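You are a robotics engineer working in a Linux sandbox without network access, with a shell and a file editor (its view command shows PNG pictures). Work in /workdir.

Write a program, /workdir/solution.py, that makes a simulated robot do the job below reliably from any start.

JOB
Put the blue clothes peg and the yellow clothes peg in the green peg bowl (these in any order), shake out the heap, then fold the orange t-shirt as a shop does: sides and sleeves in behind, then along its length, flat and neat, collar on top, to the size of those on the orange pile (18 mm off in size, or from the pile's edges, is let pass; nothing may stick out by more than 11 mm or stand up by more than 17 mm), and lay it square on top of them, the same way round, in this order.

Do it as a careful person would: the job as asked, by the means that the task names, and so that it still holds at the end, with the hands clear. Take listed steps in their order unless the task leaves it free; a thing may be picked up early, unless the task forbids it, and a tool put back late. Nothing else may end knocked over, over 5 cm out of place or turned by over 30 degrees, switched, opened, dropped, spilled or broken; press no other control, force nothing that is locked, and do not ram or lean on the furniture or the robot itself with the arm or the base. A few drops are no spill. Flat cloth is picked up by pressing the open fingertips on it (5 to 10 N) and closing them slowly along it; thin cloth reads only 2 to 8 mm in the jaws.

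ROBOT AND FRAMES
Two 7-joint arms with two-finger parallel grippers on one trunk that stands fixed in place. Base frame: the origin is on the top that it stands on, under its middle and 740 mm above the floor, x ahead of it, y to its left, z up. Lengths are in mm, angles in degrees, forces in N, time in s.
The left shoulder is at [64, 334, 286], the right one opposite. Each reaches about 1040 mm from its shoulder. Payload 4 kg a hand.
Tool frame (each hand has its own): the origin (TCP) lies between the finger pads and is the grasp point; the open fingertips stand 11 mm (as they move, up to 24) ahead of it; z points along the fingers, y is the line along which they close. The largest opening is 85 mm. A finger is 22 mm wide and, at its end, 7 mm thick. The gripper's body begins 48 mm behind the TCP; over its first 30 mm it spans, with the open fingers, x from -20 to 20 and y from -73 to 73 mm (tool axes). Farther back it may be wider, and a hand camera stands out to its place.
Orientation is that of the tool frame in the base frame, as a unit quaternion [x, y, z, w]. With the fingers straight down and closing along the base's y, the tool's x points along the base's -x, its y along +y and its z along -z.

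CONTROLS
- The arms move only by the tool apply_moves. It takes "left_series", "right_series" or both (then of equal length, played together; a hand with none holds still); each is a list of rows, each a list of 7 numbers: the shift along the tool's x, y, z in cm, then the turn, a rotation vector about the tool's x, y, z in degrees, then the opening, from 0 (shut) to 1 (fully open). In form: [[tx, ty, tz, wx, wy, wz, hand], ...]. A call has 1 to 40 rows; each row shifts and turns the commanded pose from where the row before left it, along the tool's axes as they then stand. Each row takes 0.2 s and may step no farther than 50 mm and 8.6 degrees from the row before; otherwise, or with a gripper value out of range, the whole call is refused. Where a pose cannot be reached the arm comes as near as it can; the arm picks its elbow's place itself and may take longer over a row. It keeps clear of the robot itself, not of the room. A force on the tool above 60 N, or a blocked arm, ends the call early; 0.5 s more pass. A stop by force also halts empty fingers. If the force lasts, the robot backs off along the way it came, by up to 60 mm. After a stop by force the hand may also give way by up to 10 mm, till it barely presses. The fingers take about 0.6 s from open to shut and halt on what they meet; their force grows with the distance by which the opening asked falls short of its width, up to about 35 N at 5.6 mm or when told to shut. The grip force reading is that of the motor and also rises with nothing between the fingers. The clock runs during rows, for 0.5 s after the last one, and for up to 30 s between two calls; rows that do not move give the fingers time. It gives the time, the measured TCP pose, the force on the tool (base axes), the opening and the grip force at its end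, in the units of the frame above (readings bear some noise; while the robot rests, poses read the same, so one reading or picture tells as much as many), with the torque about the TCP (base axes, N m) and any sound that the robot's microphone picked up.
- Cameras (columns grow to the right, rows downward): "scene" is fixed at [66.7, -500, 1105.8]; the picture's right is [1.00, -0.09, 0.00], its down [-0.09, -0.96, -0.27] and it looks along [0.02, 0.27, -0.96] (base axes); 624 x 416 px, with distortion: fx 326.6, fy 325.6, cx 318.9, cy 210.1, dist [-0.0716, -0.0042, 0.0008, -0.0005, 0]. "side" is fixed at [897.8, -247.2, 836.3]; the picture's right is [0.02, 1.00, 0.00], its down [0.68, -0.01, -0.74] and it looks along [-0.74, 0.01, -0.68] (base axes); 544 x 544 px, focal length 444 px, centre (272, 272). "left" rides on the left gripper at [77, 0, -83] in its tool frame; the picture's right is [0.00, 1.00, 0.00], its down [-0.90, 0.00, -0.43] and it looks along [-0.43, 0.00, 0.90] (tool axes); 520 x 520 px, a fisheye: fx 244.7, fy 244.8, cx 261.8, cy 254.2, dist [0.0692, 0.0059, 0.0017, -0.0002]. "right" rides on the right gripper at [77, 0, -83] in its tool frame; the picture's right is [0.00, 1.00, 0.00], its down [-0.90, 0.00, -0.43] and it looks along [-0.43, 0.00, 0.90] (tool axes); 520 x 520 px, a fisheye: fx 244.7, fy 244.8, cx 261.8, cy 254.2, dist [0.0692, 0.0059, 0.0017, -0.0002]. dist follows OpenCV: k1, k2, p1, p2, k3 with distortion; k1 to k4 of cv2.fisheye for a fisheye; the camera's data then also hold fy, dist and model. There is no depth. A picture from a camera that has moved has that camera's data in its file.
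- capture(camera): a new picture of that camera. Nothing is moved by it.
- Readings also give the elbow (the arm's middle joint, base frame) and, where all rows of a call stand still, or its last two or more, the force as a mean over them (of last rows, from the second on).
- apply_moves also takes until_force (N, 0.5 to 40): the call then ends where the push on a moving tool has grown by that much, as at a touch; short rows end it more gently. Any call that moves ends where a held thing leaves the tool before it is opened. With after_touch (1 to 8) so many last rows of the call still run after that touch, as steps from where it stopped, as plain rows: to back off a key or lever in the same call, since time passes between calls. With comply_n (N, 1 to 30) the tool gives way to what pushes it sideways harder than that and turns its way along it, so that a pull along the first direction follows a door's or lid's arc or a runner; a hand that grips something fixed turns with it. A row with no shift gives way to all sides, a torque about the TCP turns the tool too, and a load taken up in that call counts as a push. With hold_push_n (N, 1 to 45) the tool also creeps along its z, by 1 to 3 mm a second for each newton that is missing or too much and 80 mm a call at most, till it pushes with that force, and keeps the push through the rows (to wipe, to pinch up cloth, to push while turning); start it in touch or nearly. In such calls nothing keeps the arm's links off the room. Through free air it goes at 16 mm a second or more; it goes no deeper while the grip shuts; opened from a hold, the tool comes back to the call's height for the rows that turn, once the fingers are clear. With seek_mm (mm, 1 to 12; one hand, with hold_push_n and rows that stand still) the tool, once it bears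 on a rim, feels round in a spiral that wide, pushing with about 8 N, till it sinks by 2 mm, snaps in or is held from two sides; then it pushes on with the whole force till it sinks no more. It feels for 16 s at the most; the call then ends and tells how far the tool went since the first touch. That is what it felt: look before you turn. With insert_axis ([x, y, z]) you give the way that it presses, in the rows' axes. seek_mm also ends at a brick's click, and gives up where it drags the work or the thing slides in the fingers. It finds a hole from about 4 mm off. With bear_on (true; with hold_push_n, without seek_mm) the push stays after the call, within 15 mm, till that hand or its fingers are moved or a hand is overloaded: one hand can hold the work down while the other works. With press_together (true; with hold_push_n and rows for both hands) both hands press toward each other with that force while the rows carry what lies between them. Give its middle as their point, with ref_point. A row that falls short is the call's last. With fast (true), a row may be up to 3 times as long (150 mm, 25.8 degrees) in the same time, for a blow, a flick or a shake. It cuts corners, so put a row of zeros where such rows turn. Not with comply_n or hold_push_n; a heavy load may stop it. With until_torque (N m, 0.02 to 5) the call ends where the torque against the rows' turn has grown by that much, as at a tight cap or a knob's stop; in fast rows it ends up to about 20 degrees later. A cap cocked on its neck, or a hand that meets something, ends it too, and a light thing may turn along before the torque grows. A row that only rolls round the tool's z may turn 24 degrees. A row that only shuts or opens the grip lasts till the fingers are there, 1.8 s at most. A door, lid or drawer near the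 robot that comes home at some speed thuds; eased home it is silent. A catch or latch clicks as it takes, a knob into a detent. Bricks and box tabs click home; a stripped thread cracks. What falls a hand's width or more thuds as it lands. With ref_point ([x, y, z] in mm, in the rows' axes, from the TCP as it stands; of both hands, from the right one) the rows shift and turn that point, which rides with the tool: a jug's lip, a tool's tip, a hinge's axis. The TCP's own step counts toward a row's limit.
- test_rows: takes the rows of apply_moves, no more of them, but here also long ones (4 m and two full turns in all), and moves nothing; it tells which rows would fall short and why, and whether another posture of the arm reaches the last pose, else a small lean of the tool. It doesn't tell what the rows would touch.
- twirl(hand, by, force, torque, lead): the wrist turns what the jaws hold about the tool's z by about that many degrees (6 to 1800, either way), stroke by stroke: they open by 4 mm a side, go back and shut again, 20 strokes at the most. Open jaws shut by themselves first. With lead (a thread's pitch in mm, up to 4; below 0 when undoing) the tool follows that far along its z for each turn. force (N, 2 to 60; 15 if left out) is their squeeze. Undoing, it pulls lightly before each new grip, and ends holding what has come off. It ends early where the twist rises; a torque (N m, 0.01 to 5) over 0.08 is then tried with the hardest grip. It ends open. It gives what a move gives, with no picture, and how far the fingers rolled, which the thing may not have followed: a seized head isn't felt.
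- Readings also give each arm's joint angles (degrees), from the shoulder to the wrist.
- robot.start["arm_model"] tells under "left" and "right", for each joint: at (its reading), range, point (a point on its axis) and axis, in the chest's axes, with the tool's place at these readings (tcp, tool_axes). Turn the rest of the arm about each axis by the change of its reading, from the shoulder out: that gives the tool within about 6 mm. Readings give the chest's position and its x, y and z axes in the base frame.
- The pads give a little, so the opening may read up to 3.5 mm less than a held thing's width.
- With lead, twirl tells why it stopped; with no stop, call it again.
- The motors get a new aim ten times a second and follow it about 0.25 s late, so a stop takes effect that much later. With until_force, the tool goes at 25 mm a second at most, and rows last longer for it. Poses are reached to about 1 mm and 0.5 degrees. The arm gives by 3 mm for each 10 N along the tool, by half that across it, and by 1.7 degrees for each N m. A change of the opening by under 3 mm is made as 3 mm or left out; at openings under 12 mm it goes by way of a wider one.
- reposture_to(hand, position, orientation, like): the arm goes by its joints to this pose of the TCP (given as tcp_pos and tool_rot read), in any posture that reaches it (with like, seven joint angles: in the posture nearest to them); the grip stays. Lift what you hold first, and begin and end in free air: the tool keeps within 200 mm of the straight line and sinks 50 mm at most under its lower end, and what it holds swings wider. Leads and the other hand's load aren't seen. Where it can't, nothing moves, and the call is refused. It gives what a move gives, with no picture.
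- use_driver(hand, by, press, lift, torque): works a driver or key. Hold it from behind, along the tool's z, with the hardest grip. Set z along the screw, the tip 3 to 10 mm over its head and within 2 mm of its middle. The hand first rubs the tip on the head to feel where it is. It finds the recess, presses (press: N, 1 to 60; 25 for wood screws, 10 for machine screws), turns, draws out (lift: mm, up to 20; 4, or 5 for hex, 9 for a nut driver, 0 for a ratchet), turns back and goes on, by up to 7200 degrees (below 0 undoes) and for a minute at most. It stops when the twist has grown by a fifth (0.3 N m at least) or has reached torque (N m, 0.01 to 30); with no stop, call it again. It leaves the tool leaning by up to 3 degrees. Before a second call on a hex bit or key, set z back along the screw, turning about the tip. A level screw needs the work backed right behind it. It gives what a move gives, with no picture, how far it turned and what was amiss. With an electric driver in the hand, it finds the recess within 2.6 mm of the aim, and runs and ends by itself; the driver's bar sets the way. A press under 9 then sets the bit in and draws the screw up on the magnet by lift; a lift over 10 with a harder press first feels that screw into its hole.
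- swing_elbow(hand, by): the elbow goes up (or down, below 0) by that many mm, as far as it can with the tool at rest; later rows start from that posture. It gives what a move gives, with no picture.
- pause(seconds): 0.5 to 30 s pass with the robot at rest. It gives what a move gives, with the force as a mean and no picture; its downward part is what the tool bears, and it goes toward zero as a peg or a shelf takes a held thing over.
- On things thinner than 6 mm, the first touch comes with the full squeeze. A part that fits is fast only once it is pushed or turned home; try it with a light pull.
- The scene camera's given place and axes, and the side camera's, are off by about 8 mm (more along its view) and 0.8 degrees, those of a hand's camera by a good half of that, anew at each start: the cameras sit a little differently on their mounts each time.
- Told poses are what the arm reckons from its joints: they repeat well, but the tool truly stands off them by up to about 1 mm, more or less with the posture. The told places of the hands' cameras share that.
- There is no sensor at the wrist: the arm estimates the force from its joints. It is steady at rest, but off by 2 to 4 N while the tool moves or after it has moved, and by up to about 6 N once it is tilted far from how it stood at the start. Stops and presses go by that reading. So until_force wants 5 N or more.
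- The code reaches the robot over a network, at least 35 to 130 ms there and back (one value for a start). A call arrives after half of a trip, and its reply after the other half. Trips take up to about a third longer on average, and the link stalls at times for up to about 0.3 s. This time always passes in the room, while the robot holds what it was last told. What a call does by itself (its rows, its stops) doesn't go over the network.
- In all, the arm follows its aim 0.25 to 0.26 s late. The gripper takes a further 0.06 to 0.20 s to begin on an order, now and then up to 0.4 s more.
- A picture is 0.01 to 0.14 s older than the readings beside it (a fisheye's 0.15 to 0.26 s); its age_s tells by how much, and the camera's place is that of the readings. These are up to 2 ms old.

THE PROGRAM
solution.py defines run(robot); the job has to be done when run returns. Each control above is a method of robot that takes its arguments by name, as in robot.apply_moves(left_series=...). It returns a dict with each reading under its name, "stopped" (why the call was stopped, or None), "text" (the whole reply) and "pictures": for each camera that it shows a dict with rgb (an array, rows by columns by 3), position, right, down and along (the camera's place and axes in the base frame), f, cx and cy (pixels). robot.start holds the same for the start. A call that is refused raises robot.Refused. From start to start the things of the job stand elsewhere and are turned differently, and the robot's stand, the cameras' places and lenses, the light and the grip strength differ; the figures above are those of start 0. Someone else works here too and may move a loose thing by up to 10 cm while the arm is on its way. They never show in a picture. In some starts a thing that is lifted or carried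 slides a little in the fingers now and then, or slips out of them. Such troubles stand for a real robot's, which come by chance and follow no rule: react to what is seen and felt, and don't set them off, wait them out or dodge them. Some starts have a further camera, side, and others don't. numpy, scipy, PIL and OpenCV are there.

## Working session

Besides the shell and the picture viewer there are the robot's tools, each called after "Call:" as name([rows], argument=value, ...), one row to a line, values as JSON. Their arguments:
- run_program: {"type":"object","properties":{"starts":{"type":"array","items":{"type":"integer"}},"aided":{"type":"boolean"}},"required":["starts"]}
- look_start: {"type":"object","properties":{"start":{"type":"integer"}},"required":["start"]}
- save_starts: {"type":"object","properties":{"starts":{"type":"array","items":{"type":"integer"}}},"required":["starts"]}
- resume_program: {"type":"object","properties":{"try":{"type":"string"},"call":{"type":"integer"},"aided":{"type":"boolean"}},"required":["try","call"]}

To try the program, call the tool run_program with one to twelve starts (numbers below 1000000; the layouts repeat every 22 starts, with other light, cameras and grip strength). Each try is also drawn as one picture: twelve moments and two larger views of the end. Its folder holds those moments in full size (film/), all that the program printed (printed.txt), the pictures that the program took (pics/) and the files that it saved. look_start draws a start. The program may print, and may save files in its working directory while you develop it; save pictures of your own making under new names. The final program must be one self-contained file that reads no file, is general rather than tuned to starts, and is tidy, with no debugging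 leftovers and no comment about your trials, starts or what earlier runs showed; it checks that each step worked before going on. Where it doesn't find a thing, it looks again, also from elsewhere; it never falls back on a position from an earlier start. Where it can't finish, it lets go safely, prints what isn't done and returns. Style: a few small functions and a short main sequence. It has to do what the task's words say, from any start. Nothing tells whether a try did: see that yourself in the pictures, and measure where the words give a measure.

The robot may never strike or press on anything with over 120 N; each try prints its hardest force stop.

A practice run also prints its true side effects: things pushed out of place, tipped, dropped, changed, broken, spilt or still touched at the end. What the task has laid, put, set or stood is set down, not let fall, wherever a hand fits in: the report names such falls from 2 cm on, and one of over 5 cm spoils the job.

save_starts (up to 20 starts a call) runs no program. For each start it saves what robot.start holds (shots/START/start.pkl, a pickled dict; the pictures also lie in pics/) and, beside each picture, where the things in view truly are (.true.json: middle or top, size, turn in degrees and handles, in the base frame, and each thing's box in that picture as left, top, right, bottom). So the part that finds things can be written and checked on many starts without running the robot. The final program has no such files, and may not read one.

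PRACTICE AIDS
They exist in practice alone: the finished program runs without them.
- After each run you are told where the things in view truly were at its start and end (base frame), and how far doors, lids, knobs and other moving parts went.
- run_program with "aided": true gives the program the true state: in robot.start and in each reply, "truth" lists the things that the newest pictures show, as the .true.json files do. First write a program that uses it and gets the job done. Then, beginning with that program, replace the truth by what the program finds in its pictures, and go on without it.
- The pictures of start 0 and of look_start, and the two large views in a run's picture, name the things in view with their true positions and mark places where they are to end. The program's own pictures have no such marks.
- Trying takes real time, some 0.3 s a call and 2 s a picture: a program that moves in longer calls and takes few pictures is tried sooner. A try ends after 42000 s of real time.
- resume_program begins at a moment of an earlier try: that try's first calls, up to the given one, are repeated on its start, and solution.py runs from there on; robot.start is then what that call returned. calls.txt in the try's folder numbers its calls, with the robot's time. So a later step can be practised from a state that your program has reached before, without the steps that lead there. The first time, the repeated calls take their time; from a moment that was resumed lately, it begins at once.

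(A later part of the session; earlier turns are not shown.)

```bash
cd /workdir && cat src/b_rig.py
```

```text
Plan = namedtuple("Plan", "merit room way posture track")


class Rig:
    """Both arms: readings, planning of postures and moves."""

    def __init__(self, robot):
        self.robot, self.state = robot, robot.start
        chest = vec(*robot.start["chest position"])
        self.chain = {h: Chain(robot.start["arm_model"][h], chest) for h in HANDS}
        self.asked = {h: self.opening(h) for h in HANDS}
        self.posts = {"mast": (vec(0, 0), 25, 2000), "mast foot": (vec(30, 0), 45, 110),
                      "room behind the left shoulder": (vec(-20, 700), 260, 2000)}
        self.walls = []

    def pos(self, hand):
        return vec(*self.state[hand + "_tcp_pos"])

    def rot(self, hand):
        return Rotation.from_quat(self.state[hand + "_tool_rot"]).as_matrix()

    def opening(self, hand):
        return self.state[hand + "_opening"]

    def force(self, hand):
        return vec(*self.state[hand + "_contact_force"])

    def joints(self, hand):
        return np.radians([self.state[hand + "_joint angles"]])

    def here(self, hand):
        return Step(self.pos(hand), self.rot(hand), self.asked[hand])

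    def tip(self, hand):
        return self.pos(hand) + self.rot(hand)[:, 2] * tip_reach(self.opening(hand))

    def holds(self, hand):
        return self.asked[hand] < 12 and self.opening(hand) > self.asked[hand] + 0.6

    def wait(self, seconds):
        self.state = self.robot.pause(seconds=seconds)

    def move(self, ways, pace=48.0, **options):
        """Plays the hands' ways together, leg by leg, at `pace` mm a row at most."""
        count = max(len(way) for way in ways.values())
        ways = {h: filled([Step()] + way + [Step()] * (count - len(way)), self.here(h)) for h, way in ways.items()}
        series = {h: [] for h in ways}
        for i in range(count):
            legs = {h: (w[i], w[i + 1], Rotation.from_matrix(w[i].rot.T @ w[i + 1].rot).as_rotvec()) for h, w in ways.items()}
            rows = int(np.ceil(max(max(np.linalg.norm(b.pos - a.pos) / pace, b.rows,
                                       np.degrees(np.linalg.norm(spin)) / max(8.4, pace / 5.9)) for a, b, spin in legs.values())))
            for h, (a, b, spin) in legs.items():
                for k in range(rows):
                    axes = a.rot @ Rotation.from_rotvec(spin * k / rows).as_matrix()
                    opening = np.clip((a.opening + (b.opening - a.opening) * (k + 1) / rows) / JAWS, 0, 1)
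                    series[h].append(np.r_[(b.pos - a.pos) @ axes / rows / 10, np.degrees(spin) / rows, opening].tolist())
        for first in range(0, len(series[h]), 40):
            part = {h: rows[first:first + 40] for h, rows in series.items()}
            fast = {"fast": True} if pace > 50 else {}
            self.state = self.robot.apply_moves(**{h + "_series": rows for h, rows in part.items()}, **options, **fast)
            self.asked.update({h: rows[-1][6] * JAWS for h, rows in part.items()})
            if self.state["stopped"]:
                return False
        return all(np.linalg.norm(self.pos(h) - way[-1].pos) < 15 for h, way in ways.items())

    def go(self, ways, pace=48.0):
        if not self.move(ways, pace):
            raise Setback(self.state["stopped"] or "a move fell short")

    def room(self, hand, q, others):
        """How well postures keep off joint limits and obstacles: below 0 they do not, 1 is ample."""
        chain = self.chain[hand]
        balls = chain.balls(q)
        gaps = [balls[..., 2] + np.where(np.arange(len(Chain.RADII)) < 16, 12, 99)]
        for centre, radius, height in [*self.posts.values(), (self.chain[OTHER[hand]].foot[:2], 55, 335)]:
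            gaps.append(np.hypot(np.maximum(np.linalg.norm(balls[..., :2] - centre, axis=2) - radius, 0),
                                 np.maximum(balls[..., 2] - height, 0)))
        own = np.hypot(np.linalg.norm(balls[..., :2] - chain.foot[:2], axis=2), np.maximum(balls[..., 2] - 286, 0)) - 52
        gaps.append(np.where(np.arange(len(Chain.RADII)) > 5, own, 999))
        gaps += [(balls - point) @ normal for point, normal in self.walls]
        if others is not None:
            gaps.append((np.linalg.norm(balls[:, :, None] - others, axis=3) - Chain.RADII).min(2))
        clear = (np.min(gaps, 0) - Chain.RADII).min(1)
        slack = np.degrees(np.minimum(q - chain.low, chain.high - q)) / vec(25, 15, 25, 8, 25, 12, 20)
        return np.minimum((clear - 10) / 40, slack.min(1) - 0.1), balls

    def trace(self, hand, q, ways, others=None):
        """Follows one way for each posture: the least room on it, the last postures and the balls all along."""
        cache = {id(way): way for way in ways}
        cache = {key: sampled(way) for key, way in cache.items()}
        pos, rot = (np.stack([cache[id(way)][k] for way in ways], 1) for k in (0, 1))
        least, track = np.ones(len(q)), []
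        for k in range(len(pos)):
            q, miss = self.chain[hand].solve(q, pos[k], rot[k], 3)
            room, balls = self.room(hand, q, None if others is None else others[min(k, len(others) - 1)])
            least = np.minimum(least, np.where(miss > 6, -miss / 20, room))
            track.append(balls)
        return least, q, np.stack(track, 1)

    def standing(self, hand):
        return self.chain[hand].balls(self.joints(hand))

    def body(self, camera):
        """Balls (x, y, z, radius) that cover what this camera may see of the robot."""
        balls = [vec(0, 0, 50, 85)]
        for hand in HANDS:
            balls += [vec(*self.chain[hand].foot[:2], z, 58) for z in range(20, 320, 55)]
            if hand != camera:
                balls += [*np.c_[self.standing(hand)[0], 1.6 * Chain.RADII], vec(*self.pos(hand), 35 + self.opening(hand) / 2)]
        return np.array(balls)

    def plan(self, hand, ways, others=None):
        """The best of several ways (earlier ones are preferred) and the posture to begin it in."""
        ways = [[self.chain[hand].eased(step) for step in filled(way, self.here(hand))] for way in ways]
        starts = [self.chain[hand].postures(way[0].pos, way[0].rot) for way in ways]
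        which = np.concatenate([np.full(len(q), i) for i, q in enumerate(starts)]).astype(int)
        if not len(which):
            return Plan(-99, -99, ways[0], None, None)
        starts = np.concatenate(starts)
        room, ends, track = self.trace(hand, starts, [ways[i] for i in which], others)
        awkward = (np.abs(starts[:, 2]) + np.abs(ends[:, 2])) / 8 + np.abs(starts - self.joints(hand)).max(1) / 12
        merit = room + 2 * np.minimum(room, 0.25) - awkward - 0.4 * which / len(ways)
        best = merit.argmax()
        return Plan(merit[best], room[best], ways[which[best]], starts[best], track[best])

    def enter(self, hand, plan, others=None):
        """Brings the hand to the first pose of a plan, straight if that leaves it room; returns the track ahead of it."""
        first = plan.way[0]
        room, q, _ = self.trace(hand, self.joints(hand), [[self.here(hand), first]], self.standing(OTHER[hand]))
        rest = self.trace(hand, q, [plan.way], others)[0]
        if min(room[0], rest[0]) < min(plan.room - 0.03, 0.6) or np.abs(q - plan.posture)[0, :3].max() > 0.6:
            try:
                self.state = self.robot.reposture_to(hand=hand, position=first.pos.tolist(), like=np.degrees(plan.posture).tolist(),
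                                                     orientation=Rotation.from_matrix(first.rot).as_quat().tolist())
            except self.robot.Refused:
                if room[0] < -0.1:
                    raise Setback(f"the {hand} arm finds no way")
        self.go({hand: [first]})
        return self.trace(hand, self.joints(hand), [plan.way])[2][0]

    def begin(self, plans):
        """Goes to the beginnings of these plans and returns the rest of their ways."""
        if min(plan.room for plan in plans.values()) < -0.05:
            raise Setback("a place is out of reach")
        free = {h: self.room(h, plan.posture[None], self.standing(OTHER[h]))[0][0] for h, plan in plans.items()}
        order = sorted(plans, key=free.get, reverse=True)
        if len(plans) > 1 and free[order[0]] < min(0.3, plans[order[0]].room - 0.05):
            self.stand_aside(order[1])
        tracks = {hand: plan.track for hand, plan in plans.items()}
        for hand in order:
            tracks[hand] = self.enter(hand, plans[hand], tracks.get(OTHER[hand]))
        return {hand: plan.way[1:] for hand, plan in plans.items()}

    def aside(self, hand):
        """A plan that takes this hand out of the other's way."""
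        return self.plan(hand, [[Step(at(self.chain[hand].foot + 320 * toward(15 * SIDE[hand]), 400), aim(15 * SIDE[hand], -90))]])

    def stand_aside(self, hand):
        self.enter(hand, self.aside(hand))

    def one(self, ways, hands=HANDS):
        """Begins the best of these ways with the hand that suits it; returns that hand and the rest of the way."""
        plans = {h: self.plan(h, ways, self.aside(OTHER[h]).track) for h in hands}
        hand = max(plans, key=lambda h: plans[h].merit)
        plan = plans[hand]
        if self.trace(hand, plan.posture[None], [plan.way], self.standing(OTHER[hand]))[0][0] < plan.room - 0.01:
            self.stand_aside(OTHER[hand])
        return hand, self.begin({hand: plan})[hand]

    def pair(self, choices):
        """Plans for both hands, to be played together, from the ways that each has to choose from."""
        plans = {"left": self.plan("left", choices["left"])}
        for hand in ("right", "left", "right"):
            plans[hand] = self.plan(hand, choices[hand], plans[OTHER[hand]].track)
            if not -0.7 < plans[hand].room < 0.7:
                break
        return plans

    def both(self, options):
        """Begins the first of these pairs of choices that leaves ample room, else the best one."""
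        best = None
        for rank, choices in enumerate(options):
            plans = self.pair(choices)
            merit = min(plan.merit for plan in plans.values()) - 0.03 * rank
            if best is None or merit > best[0]:
                best = merit, plans
            if merit > 0.7:
                break
        return self.begin(best[1])
```

```bash
cd /workdir && cat src/c_eyes.py src/d_find.py
```

```text
# ---------------------------------------------------------------- cameras

CELL = 2.0
GRID = np.stack(np.meshgrid(np.arange(-220, 860, CELL), np.arange(-1000, 760, CELL), indexing="ij"), -1)


def blur(image, size):
    return cv2.GaussianBlur(image.astype(np.float32), (0, 0), size / CELL)


def grown(mask, by):
    """The mask widened by so many mm, or narrowed if that is below 0."""
    if by < 0:
        return ~grown(~mask, -by)
    return cv2.distanceTransform((~mask).astype(np.uint8), cv2.DIST_L2, 5) <= by / CELL


def near(point, radius):
    return np.linalg.norm(GRID - point[:2], axis=2) < radius


def area(mask):
    return mask.sum() * CELL ** 2


def blobs(mask, least):
    """The connected parts of at least this area, the largest first."""
    labels = ndimage.label(mask)[0]
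    sizes = np.bincount(labels.ravel())[1:] * CELL ** 2
    return [labels == i + 1 for i in np.argsort(-sizes)[:8] if sizes[i] >= least]


class View:
    """A picture (a hand's without its fingers), to be seen from straight above on the cells of GRID."""

    def __init__(self, picture, camera, mounts, body):
        self.picture, self.camera, self.mounts, self.body = picture, camera, mounts, body
        self.rgb = picture["rgb"][:int(picture["cy"]) + 22 if camera in HANDS else None].astype(np.float32)
        self.wood = self.wood_tint()

    def pose(self, error=None):
        """The camera's place and axes, with the error of its mount taken out."""
        error = self.mounts[self.camera] if error is None else error
        axes = np.array([self.picture[name] for name in ("right", "down", "along")])
        return self.picture["position"] + error[:3] @ axes, Rotation.from_rotvec(np.radians(error[3:])).as_matrix() @ axes

    def pixels(self, points):
        lens = self.picture
        origin, axes = self.pose()
        x, y, z = np.moveaxis(((points - origin) @ axes.T).astype(np.float32), -1, 0)
        k, spread = [float(v) for v in lens.get("dist", [0] * 5)], np.hypot(x, y) + 1e-6
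        angle = np.arctan2(spread, z)
        if lens.get("model") == "fisheye":
            scale = angle * np.polyval(k[::-1] + [1], angle ** 2) / spread
        else:
            scale = np.polyval([k[4], k[1], k[0], 1], np.tan(np.minimum(angle, 1)) ** 2) / np.maximum(z, 1)
        return [np.where(angle < 1.02, centre + focal * scale * offset, -9).astype(np.float32)
                for centre, focal, offset in ((lens["cx"], lens["f"], x), (lens["cy"], lens.get("fy", lens["f"]), y))]

    def hidden(self, points):
        """Which points lie behind the robot's own body."""
        rays, balls = points - self.picture["position"], self.body[:, :3] - self.picture["position"]
        along = rays @ balls.T / np.linalg.norm(rays, axis=2, keepdims=True)
        return (along > np.sqrt(np.maximum((balls ** 2).sum(1) - self.body[:, 3] ** 2, 0))).any(2)

    def top(self, height):
        """Log colours on the plane at this height, and which cells are in sight."""
        points = np.dstack([GRID, np.full(GRID.shape[:2], height)])
        column, row = self.pixels(points)
        inside = (column > 0) & (column < self.rgb.shape[1] - 1) & (row > 0) & (row < len(self.rgb) - 1)
        hidden = self.hidden(points[2::4, 2::4]).repeat(4, 0).repeat(4, 1)
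        return np.log(cv2.remap(self.rgb, column, row, cv2.INTER_LINEAR) + 4), inside & ~hidden

    def wood_tint(self):
        """The table's tint in this picture: the commonest one before the robot, unless that is the cloth's."""
        colour, seen = self.top(0)
        tints = -np.diff(colour[seen & (np.abs(GRID - (200, -150)) < (200, 600)).all(2)])
        counts = ndimage.gaussian_filter(np.histogram2d(*tints.T, bins=200, range=[(-1, 1)] * 2)[0], (3, 5))
        score = counts + 0.8 * np.roll(counts, (-37, -13), (0, 1))
        peak = vec(*np.unravel_index(score.argmax(), score.shape)) / 100 - 1
        alike = (np.abs(tints - peak) < (0.11, 0.25)).all(1)
        return np.median(tints[alike], 0) if alike.any() else peak

    def tints(self, height):
        """Redness (across the range of the wood's own tints), yellowness and log colours; NaN out of sight."""
        colour, seen = self.top(height)
        colour[~seen] = np.nan
        red, yellow = np.moveaxis(-np.diff(colour) - self.wood, 2, 0)
        return red - 0.42 * yellow, yellow, colour


def grain(view):
    """The pattern of the bare table, and where it is seen."""
    red, yellow, _ = view.tints(0)
    red, yellow = blur(np.nan_to_num(red, nan=1), 4), blur(np.nan_to_num(yellow), 3)
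    return yellow, (np.abs(red) < 0.07) & (np.abs(yellow) < 0.2)


def matches(first, second, half=18, slack=14):
    """Pairs of places at which two patterns show the same patch."""
    free = grown(first[1] & second[1], -CELL * (half + 10))
    pairs, wide = [], half + slack
    for i, j in np.argwhere(free[wide:-wide:half, wide:-wide:half]) * half + wide:
        fit = cv2.matchTemplate(second[0][i - wide:i + wide + 1, j - wide:j + wide + 1],
                                first[0][i - half:i + half + 1, j - half:j + half + 1], cv2.TM_CCOEFF_NORMED)
        peak = np.maximum(fit - fit.max() + 0.03, 0)
        if fit.max() > 0.9 and peak[1:-1, 1:-1].sum() > 0.999 * peak.sum():
            pairs.append([GRID[i, j], GRID[i, j] + (vec(*ndimage.center_of_mass(peak)) - slack) * CELL])
    return np.array(pairs).reshape(-1, 2, 2)


def mount_errors(views):
    """How each camera sits on its mount (mm, degrees), such that all views agree on the table's pattern."""
    cameras = sorted({view.camera for view in views})
    spread = np.array([vec(5, 5, 6, 0.5, 0.5, 0.5) * (1 if camera in HANDS else 2) for camera in cameras])
    grains, links = [grain(view) for view in views], []
    for a, b in zip(*np.triu_indices(len(views), 1)):
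        pairs = matches(grains[a], grains[b])
        links.append([(view, (np.c_[places, np.zeros(len(places))] - view.pose()[0]) @ view.pose()[1].T)
                      for view, places in ((views[a], pairs[:, 0]), (views[b], pairs[:, 1]))])

    def errors(guess):
        return dict(zip(cameras, guess.reshape(-1, 6) * spread))

    def landing(view, rays, guess):
        origin, axes = view.pose(errors(guess)[view.camera])
        rays = rays @ axes
        return origin[:2] - rays[:, :2] * origin[2] / rays[:, 2:]

    def misses(guess):
        return np.concatenate([guess] + [(landing(*a, guess) - landing(*b, guess)).ravel() / 2 for a, b in links])

    return errors(optimize.least_squares(misses, np.zeros(spread.size), loss="soft_l1").x)


# ---------------------------------------------------------------- finding things

COLOURS = {
    "blue": lambda red, yellow: yellow < -0.36,
    "yellow": lambda red, yellow: (yellow > -0.04) & (red < -0.08) & (red + 0.42 * yellow > -0.18),
    "green": lambda red, yellow: (red + 0.42 * yellow < -0.26) & (yellow > -0.08),
    "tan": lambda red, yellow: (np.abs(red) < 0.045) & (yellow > -0.03) & (yellow < 0.2),
}


class Box(namedtuple("Box", "middle axis size")):
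    """A rectangle: its middle, the heading of its first side and the lengths of its sides."""

    def point(self, along, across):
        return self.middle + along * toward(self.axis) + across * toward(self.axis + 90)

    def local(self, points):
        return (points[..., :2] - self.middle[:2]) @ turn(UP, self.axis)[:2, :2]

    def holds(self, points, margin=0.0):
        return (np.abs(self.local(points)) < self.size / 2 + margin).all(-1)


def boxed(mask, axis=0.0, height=0.0):
    """The least rectangle round a mask, with the first side nearest to this heading."""
    middle, size, angle = cv2.minAreaRect(GRID[mask].astype(np.float32))
    quarters = round((axis - angle) / 90)
    return Box(at(middle, height), angle + 90 * quarters, np.roll(size, quarters) + CELL)


def agreed(sightings):
    """Of pairs (mask, in sight): the cells that are in the mask wherever they are in sight."""
    masks, seen = np.array(sightings).swapaxes(0, 1)
    return masks.any(0) & ~(seen & ~masks).any(0)


def coloured(views, name, height):
    tints = [view.tints(height)[:2] for view in views]
    return agreed([(COLOURS[name](blur(red, 1.5), blur(yellow, 1.5)), np.isfinite(blur(red, 1.5))) for red, yellow in tints])


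def fabric(view, height):
    """Where this view shows orange cloth with its print, what is in sight, and the print alone."""
    red, yellow, colour = view.tints(height)
    orange, seen = blur(np.nan_to_num(red), 1.5) > 0.16, np.isfinite(blur(red, 1.5))
    gaps = ndimage.label(seen & ~orange)[0]
    holes = (np.bincount(gaps.ravel())[gaps] * CELL ** 2 < 12000) & grown(orange, 40)
    shade = blur(np.where(orange, np.nan_to_num(colour[..., 0]), 0), 20) / (blur(orange, 20) + 1e-6)
    return orange | holes, seen, holes & (colour[..., 2] + view.wood.sum() > shade + 0.1)


def cloth(views, height):
    """Where cloth lies; the scene camera counts only where no hand sees."""
    sightings = [fabric(view, height)[:2] for view in views]
    close = np.any([seen for view, (_, seen) in zip(views, sightings) if view.camera in HANDS], 0)
    return agreed([(mask, seen if view.camera in HANDS else seen & ~close) for view, (mask, seen) in zip(views, sightings)])


def find_table(views):
    """The table's top, as far to the left as the work goes."""
    parts = blobs(grown(grown(grown(coloured(views, "tan", 0), -4), 54), -50) & (GRID[..., 1] < 440), 2e5)
    if not parts:
        raise Setback("the table is not in sight")
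    return boxed(parts[0])


def crossing(origins, points):
    """The place nearest to the rays from these origins through these points."""
    across = [np.eye(3) - np.outer(unit(p - o), unit(p - o)) for o, p in zip(origins, points)]
    return np.linalg.solve(sum(across), sum(a @ o for a, o in zip(across, origins)))


def squared(mask, axis, height):
    """The rectangle that follows the middle parts of the four sides of a rounded mask."""
    box = boxed(mask, axis, height)
    rim = box.local(GRID[mask & grown(~mask, CELL)])
    lines = []
    for i, sign in ((0, 1), (0, -1), (1, 1), (1, -1)):
        side = rim[(sign * rim[:, i] > 0.25 * box.size[i]) & (np.abs(rim[:, 1 - i]) < 0.38 * box.size[1 - i])]
        lines.append(np.polyfit(side[:, 1 - i], side[:, i], 1))
    slopes, ends = np.array(lines).T
    ends = ends.reshape(2, 2)
    return Box(box.point(*ends.mean(1)), box.axis + np.degrees(slopes @ vec(-1, -1, 1, 1) / 4), ends @ vec(1, -1) + CELL)


def find_pile(views, where):
    """The top of the pile; its axis points from the collar over the print to the fold."""
    for part in blobs(cloth(views, 40) & where, 25000):
        box = boxed(part)
        prints = [(view.pose()[0], white & part) for view in views for _, seen, white in [fabric(view, 40)]
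                  if seen[part].mean() > 0.97 and area(white & part) > 1000]
        if area(part) > 0.84 * box.size.prod() and box.size.max() < 300 and len(prints) > 1:
            mark = crossing([origin for origin, _ in prints], [at(GRID[white].mean(0), 40) for _, white in prints])
            return squared(blobs(cloth(views, mark[2] - 7) & grown(part, 20), 0)[0], heading(mark - box.middle), mark[2])


def find_bowl(views, where):
    for part in blobs(grown(grown(coloured(views, "green", 45) & where, 10), -10), 3000):
        middle, radius = cv2.minEnclosingCircle(GRID[part].astype(np.float32))
        if radius < 80:
            return Box(at(middle, 45), 0, vec(2, 2) * radius)


def find_peg(views, where, colour):
    green = ndimage.binary_fill_holes(coloured(views, "green", 20))
    mask = coloured(views, colour, 20) & where & ~(grown(green, 5) & grown(~green, 5))
    for part in blobs(grown(grown(mask, 4), -4), 350):
        cells = GRID[part]
        axis = heading(np.linalg.eigh(np.cov(cells.T))[1][:, 1])
        low, high = np.percentile(Box(vec(0, 0), axis, None).local(cells), [1, 99], 0)
        if (high - low < (95, 40)).all():
            return Box(turn(UP, axis) @ at((low + high) / 2, 20), axis, high - low)


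def find_shirt(views, where):
    """The outline of the loose shirt, and its print as far as that shows."""
    for part in blobs(grown(grown(cloth(views, 4) & where, -3), 3), 12000):
        return ndimage.binary_fill_holes(part), part & np.any([fabric(view, 4)[2] for view in views if view.camera in HANDS], 0)


class Eyes:
    """Takes pictures; at first it learns how the cameras sit and where the table is."""

    def __init__(self, rig):
        self.rig, self.mounts = rig, {camera: np.zeros(6) for camera in HANDS + ("scene",)}
        first = [View(rig.state["pictures"][camera], camera, self.mounts, rig.body(camera)) for camera in HANDS]
        self.latest = self.look_round()
        self.mounts.update(mount_errors(first + self.latest))
        self.table = find_table(first + self.latest)
        self.top = self.table.holds(GRID, 10)
        rig.walls.append((self.table.point(-self.table.size[0] / 2, 0), toward(self.table.axis)))

    def snap(self, camera):
        return View(self.rig.robot.capture(camera=camera)["pictures"][camera], camera, self.mounts, self.rig.body(camera))

    def lookout(self, hand, spot, apart, height):
        """The way that aims this hand's camera at a spot, from as near above it as the arm comes with ease."""
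        foot = self.rig.chain[hand].foot
        way = at(spot, 0) + vec(0, SIDE[hand] * apart / 2, 0) - foot
        reach = np.clip(np.linalg.norm(way), 320, 620)
        slant = np.degrees(np.arctan2((at(spot, 0) - foot) @ unit(way) - reach, height + 80))
        return [Step(at(foot + unit(way) * (reach - CAMERA), height), aim(heading(way), slant - 92))]

    def look(self, spots, apart=0, height=400):
        choices = {hand: [self.lookout(hand, spot, apart, height)] for hand, spot in spots.items()}
        if len(spots) > 1:
            self.rig.both([choices])
        else:
            self.rig.one(*choices.values(), hands=spots)
        self.rig.wait(0.5)
        return [self.snap(hand) for hand in spots]

    def look_round(self):
        return self.look({"left": (380, 200), "right": (200, -650)}) + [self.snap("scene")] + self.look_at((335, -120))

    def look_at(self, spot):
        """Pictures from both hands, side by side over a spot."""
        return self.look(dict.fromkeys(HANDS, spot), apart=280) + [self.snap("scene")]

    def find(self, name, finder, views):
        """What a finder sees in these views, or else on a new look round."""
        found = finder(views)
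        if found is None:
            found = finder(self.look_round())
        if found is None:
            raise Setback(f"the {name} is not in sight")
        return found
```

```bash
cd /workdir && cat src/e_pegs.py src/f_cloth.py src/h_fold.py
```

```text
# ---------------------------------------------------------------- pegs

def take_peg(rig, eyes, colour, peg):
    """Looks at the peg from close by and grips it across; returns the hand that holds it."""
    rots = [aim(peg.axis + half, -90) for half in (0, 180)]
    hand, _ = rig.one([[touching(peg.middle - 50 * rot[:, 0], 150, rot, 36), touching(peg.middle, 12, rot, 36)] for rot in rots])
    rig.wait(0.5)
    peg = find_peg([eyes.snap(hand)], near(peg.middle, 70), colour)
    if peg is None or peg.size[0] < 55:
        raise Setback(f"the {colour} peg has moved")
    yaw = heading(rig.rot(hand)[:, 0])
    rot = aim(yaw + (peg.axis - yaw + 90) % 180 - 90, -90)
    rig.go({hand: [touching(peg.middle, 75, rot, 36), touching(peg.middle, 32, rot, 36, rows=2)]})
    rig.move({hand: [touching(peg.middle, 0, rot, 36)]}, pace=2.5, until_force=6)
    floor = rig.tip(hand)[2]
    rig.go({hand: [touching(peg.middle, floor + 3, rot, 36), Step(opening=10, rows=4), Step(rows=3)]})
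    rig.go({hand: [Step(rig.pos(hand) + 140 * UP, rows=5)]})
    if not 11 < rig.opening(hand) < 26:
        raise Setback(f"the {colour} peg is not in the jaws")
    return hand


def lower_into_bowl(rig, eyes, hand, bowl, offset):
    """Sets the held peg down in the bowl, lying along y, this far ahead of the middle."""
    rots = [aim(yaw, -90) for yaw in (-90, 90)]
    for _ in range(3):
        rig.one([[touching(bowl.middle - CAMERA * rot[:, 0], 170, rot, 10), touching(bowl.middle, 20, rot, 10)] for rot in rots], [hand])
        rig.wait(0.5)
        before, bowl = bowl, eyes.find("bowl", lambda views: find_bowl(views, eyes.top), [eyes.snap(hand)])
        if np.linalg.norm(bowl.middle - before.middle) < 15:
            break
    spot, rot = bowl.middle + vec(offset, 0, 0), rig.rot(hand)
    rig.go({hand: [touching(spot, 95, rot, 10), touching(spot, 60, rot, 10, rows=2)]})
    rig.move({hand: [touching(spot, 6, rot, 10)]}, pace=2.5, until_force=5)
    rig.go({hand: [Step(rig.pos(hand) + UP, opening=26, rows=3), Step(rows=2), Step(rig.pos(hand) + 60 * UP, rows=4), touching(spot, 170, rot, 26)]})


def stow_peg(rig, eyes, colour, offset):
    """One attempt at a peg; true if it lies in the bowl already."""
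    bowl = eyes.find("bowl", lambda views: find_bowl(views, eyes.top), eyes.latest)
    peg = eyes.find(colour + " peg", lambda views: find_peg([v for v in views if v.camera in HANDS], eyes.top, colour), eyes.latest)
    if np.linalg.norm((peg.middle - bowl.middle)[:2]) < bowl.size[0] / 3:
        return True
    hand = take_peg(rig, eyes, colour, peg)
    lower_into_bowl(rig, eyes, hand, bowl, offset)
    eyes.latest = eyes.look({hand: rig.tip(hand)}, height=260)
    return False


# ---------------------------------------------------------------- board

def board_under(pile, bowl):
    """The least that the board must cover to bear pile and bowl; its axis points to the pile's left."""
    left = max(pile.local(bowl.middle)[1] + bowl.size[0] / 2, pile.size[1] / 2)
    return Box(pile.point(0, (left - pile.size[1] / 2) / 2), pile.axis + 90, vec(left + pile.size[1] / 2, pile.size[0]))


def push_board(rig, eyes, board, shift):
    """Sets two fingertips on the table behind the board and slides it along."""
    ahead, length = unit(shift), np.linalg.norm(shift)
    rim = board.middle - ahead * board.size[0] / 2 - 0.4 * board.size[0] / 2 * np.sign(ahead @ toward(board.axis)) * (toward(board.axis) - ahead * (ahead @ toward(board.axis)))
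    start, end = rim - 65 * ahead, rim + (length - 20) * ahead
    rots = [turn(vec(0, 1, 0), lean) @ aim(heading(ahead) + half, -90) for lean in (0, 3) for half in (0, 180)]
    hand, way = rig.one([[touching(start, 160, rot, JAWS), touching(start, 25, rot, JAWS), touching(start, 6, rot, JAWS),
                          touching(end, 6, rot, JAWS), touching(end - 12 * ahead, 10, rot, JAWS), touching(end - 25 * ahead, 160, rot, JAWS)] for rot in rots])
    rig.go({hand: way[:1]})
    if not rig.move({hand: way[1:2]}, until_force=8):
        raise Setback("there is no room beside the board")
    rig.go({hand: way[2:3]}, pace=20)
    rig.go({hand: way[3:]})


def slide_board(rig, eyes, pile, goal):
    """Slides the board until the pile stands at the goal; returns the pile as it is seen there."""
    for _ in range(5):
        views = eyes.look_at(pile.middle)
        pile = eyes.find("pile", lambda seen: find_pile(seen, near(pile.middle, 300)), views)
        shift = at(goal - pile.middle, 0)
        if abs(shift @ toward(pile.axis + 90)) < 15:
            break
        shift *= 0.6 if np.linalg.norm(shift) > 280 else 1
        bowl = eyes.find("bowl", lambda seen: find_bowl(seen, near(pile.middle, 400)), views)
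        push_board(rig, eyes, board_under(pile, bowl), shift)
        pile = pile._replace(middle=pile.middle + shift)
    return pile


# ---------------------------------------------------------------- handling cloth

Bar = namedtuple("Bar", "middle height facing half lean splay opening rows", defaults=(0, 0, 0, 1))


def bar_end(bar, side, half_turn):
    """The step for the hand at one end of the line between two pinches; the jaws close across that line."""
    across = toward(bar.facing + 90)
    rot = turn(across, bar.lean) @ turn(toward(bar.facing), -side * bar.splay) @ aim(bar.facing + 90 * side + half_turn, -90)
    return touching(at(bar.middle, 0) + side * bar.half * across, bar.height, rot, bar.opening, bar.rows)


def bar_on(first, second, facing):
    """The bar between two points on the table, facing as nearly this way as it can."""
    turned = (heading(second - first) - facing) % 180 - 90
    return Bar((at(first, 0) + at(second, 0)) / 2, 0, facing + turned, np.linalg.norm(second - first) / 2)


def descent(bar, opening=40):
    return [bar._replace(height=bar.height + above, opening=opening, rows=rows) for above, rows in ((170, 1), (70, 1), (9, 2), (0, 2))]


def begin_bars(rig, routes):
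    return rig.both([{hand: [[bar_end(bar, swap * SIDE[hand], half_turn) for bar in bars] for half_turn in (0, 180)] for hand in HANDS}
                     for bars in routes for swap in (1, -1)])


def part(ways, first, last=None):
    return {hand: way[first:last] for hand, way in ways.items()}


def pinch(rig, ways):
    """Presses the open fingertips on the cloth and closes them; returns the rest of the ways."""
    rig.go(part(ways, 0, 1))
    free = {hand: rig.force(hand)[2] for hand in ways}
    rig.go(part(ways, 1, 2))
    for _ in range(3):
        room = {hand: rig.pos(hand)[2] - way[2].pos[2] - 11 * abs(way[2].rot[2, 0]) for hand, way in ways.items()}
        sink = {hand: min(room[hand] - 0.5, 5, (7 - rig.force(hand)[2] + free[hand]) * 0.6) for hand in ways}
        if max(np.abs(list(sink.values()))) < 2:
            break
        rig.go({hand: [Step(rig.pos(hand) - sink[hand] * UP)] for hand in ways})
    rig.go({hand: [Step(rig.pos(hand) + 2 * UP, opening=0), Step(rows=2)] for hand in ways})
    return part(ways, 3)


def carry(rig, ways, pace=48.0):
    rig.go(ways, pace)
    if not all(rig.holds(hand) for hand in ways):
        raise Setback("the shirt is not in the jaws")


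def shake(rig, hands, swing, times):
    places = {hand: rig.pos(hand) for hand in hands}
    rig.move({hand: [Step(place + swing), Step(), Step(place), Step()] * times + [Step(rows=2)] for hand, place in places.items()}, pace=145)


def stretch(rig, most):
    """Draws the hands apart until the cloth between them is taut; returns half their distance."""
    line = unit(rig.tip("left") - rig.tip("right"))
    slack = max(most - np.linalg.norm(rig.tip("left") - rig.tip("right")), 0) / 2
    rig.move({hand: [Step(rig.pos(hand) + SIDE[hand] * slack * line)] for hand in HANDS}, pace=5, until_force=5)
    return np.linalg.norm(rig.tip("left") - rig.tip("right")) / 2


def widened(ways, by):
    """Two hands' ways, each so much farther from the other."""
    return {hand: [own._replace(pos=own.pos + by * unit(at(own.pos - other.pos, 0))) for own, other in zip(way, ways[OTHER[hand]])]
            for hand, way in ways.items()}


def letting_go(bar, drift):
    return [bar._replace(middle=bar.middle + drift, height=bar.height + 5, opening=36, rows=3),
            bar._replace(middle=bar.middle + 2 * drift, height=bar.height + 50, opening=50, rows=2),
            bar._replace(middle=bar.middle + 2 * drift, height=bar.height + 180, opening=50)]


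# ---------------------------------------------------------------- folding

ROLL = 13.0


def tuck(rig, shirt, offset):
    """Lifts the shirt along a line so far from its middle and lets the side beyond it fall in behind."""
    out = toward(shirt.axis + 90 * np.sign(offset))
    grip = bar_on(shirt.point(28 - shirt.size[0] / 2, offset), shirt.point(shirt.size[0] / 2 - 42, offset), heading(out))
    held = grip._replace(half=grip.half + 2)
    down = held._replace(middle=held.middle + 12 * out, height=7, rows=2)
    route = [held._replace(middle=held.middle - 165 * out, height=175), held._replace(height=25), down]
    ways = pinch(rig, begin_bars(rig, [descent(grip) + route + letting_go(down, 8 * out)]))
    carry(rig, part(ways, 0, 3), 40)
    rig.go(part(ways, 3))


def fold_sides(rig, eyes, bench, shirt, width):
    """Folds both sides and sleeves in behind; returns the outline of the strip."""
    tuck(rig, shirt, width / 2 - ROLL)
    shirt = outline(see_shirt(eyes, bench)[0], shirt.axis)
    tuck(rig, shirt, shirt.size[1] / 2 - width + ROLL)
    return outline(see_shirt(eyes, bench)[0], shirt.axis)


def lay_on_pile(rig, strip, pile):
    """Lifts the strip across its middle, so that it hangs folded, and lays it on the pile, loose ends first."""
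    grip = Bar(strip.point(0, 0), 0, strip.axis + 180, 70, 0, 12)
    top = pile.middle[2]

    def over(along, height, lean, splay):
        return Bar(pile.point(along, 0), top + height, pile.axis, grip.half, lean, splay)

    route = [grip._replace(height=90, splay=26), grip._replace(height=260, splay=26),
             Bar(grip.middle + vec(20, -20, 0), 300, (grip.facing + pile.axis) / 2, grip.half, 12, 26),
             Bar(grip.middle + vec(20, 0, 0), 320, pile.axis, grip.half, 30, 26),
             over(-122, 255, 35, 26), over(-126, 222, 35, 26), over(39, 77, 28, 26), over(86, 37, 22, 12), over(104, 20, 20, 12)]
    ways = pinch(rig, begin_bars(rig, [descent(grip, 50) + route + letting_go(route[-1], 8 * toward(pile.axis))]))
    carry(rig, part(ways, 0, 5), 40)
    carry(rig, part(ways, 5, -3), 30)
    rig.go(part(ways, -3))
```

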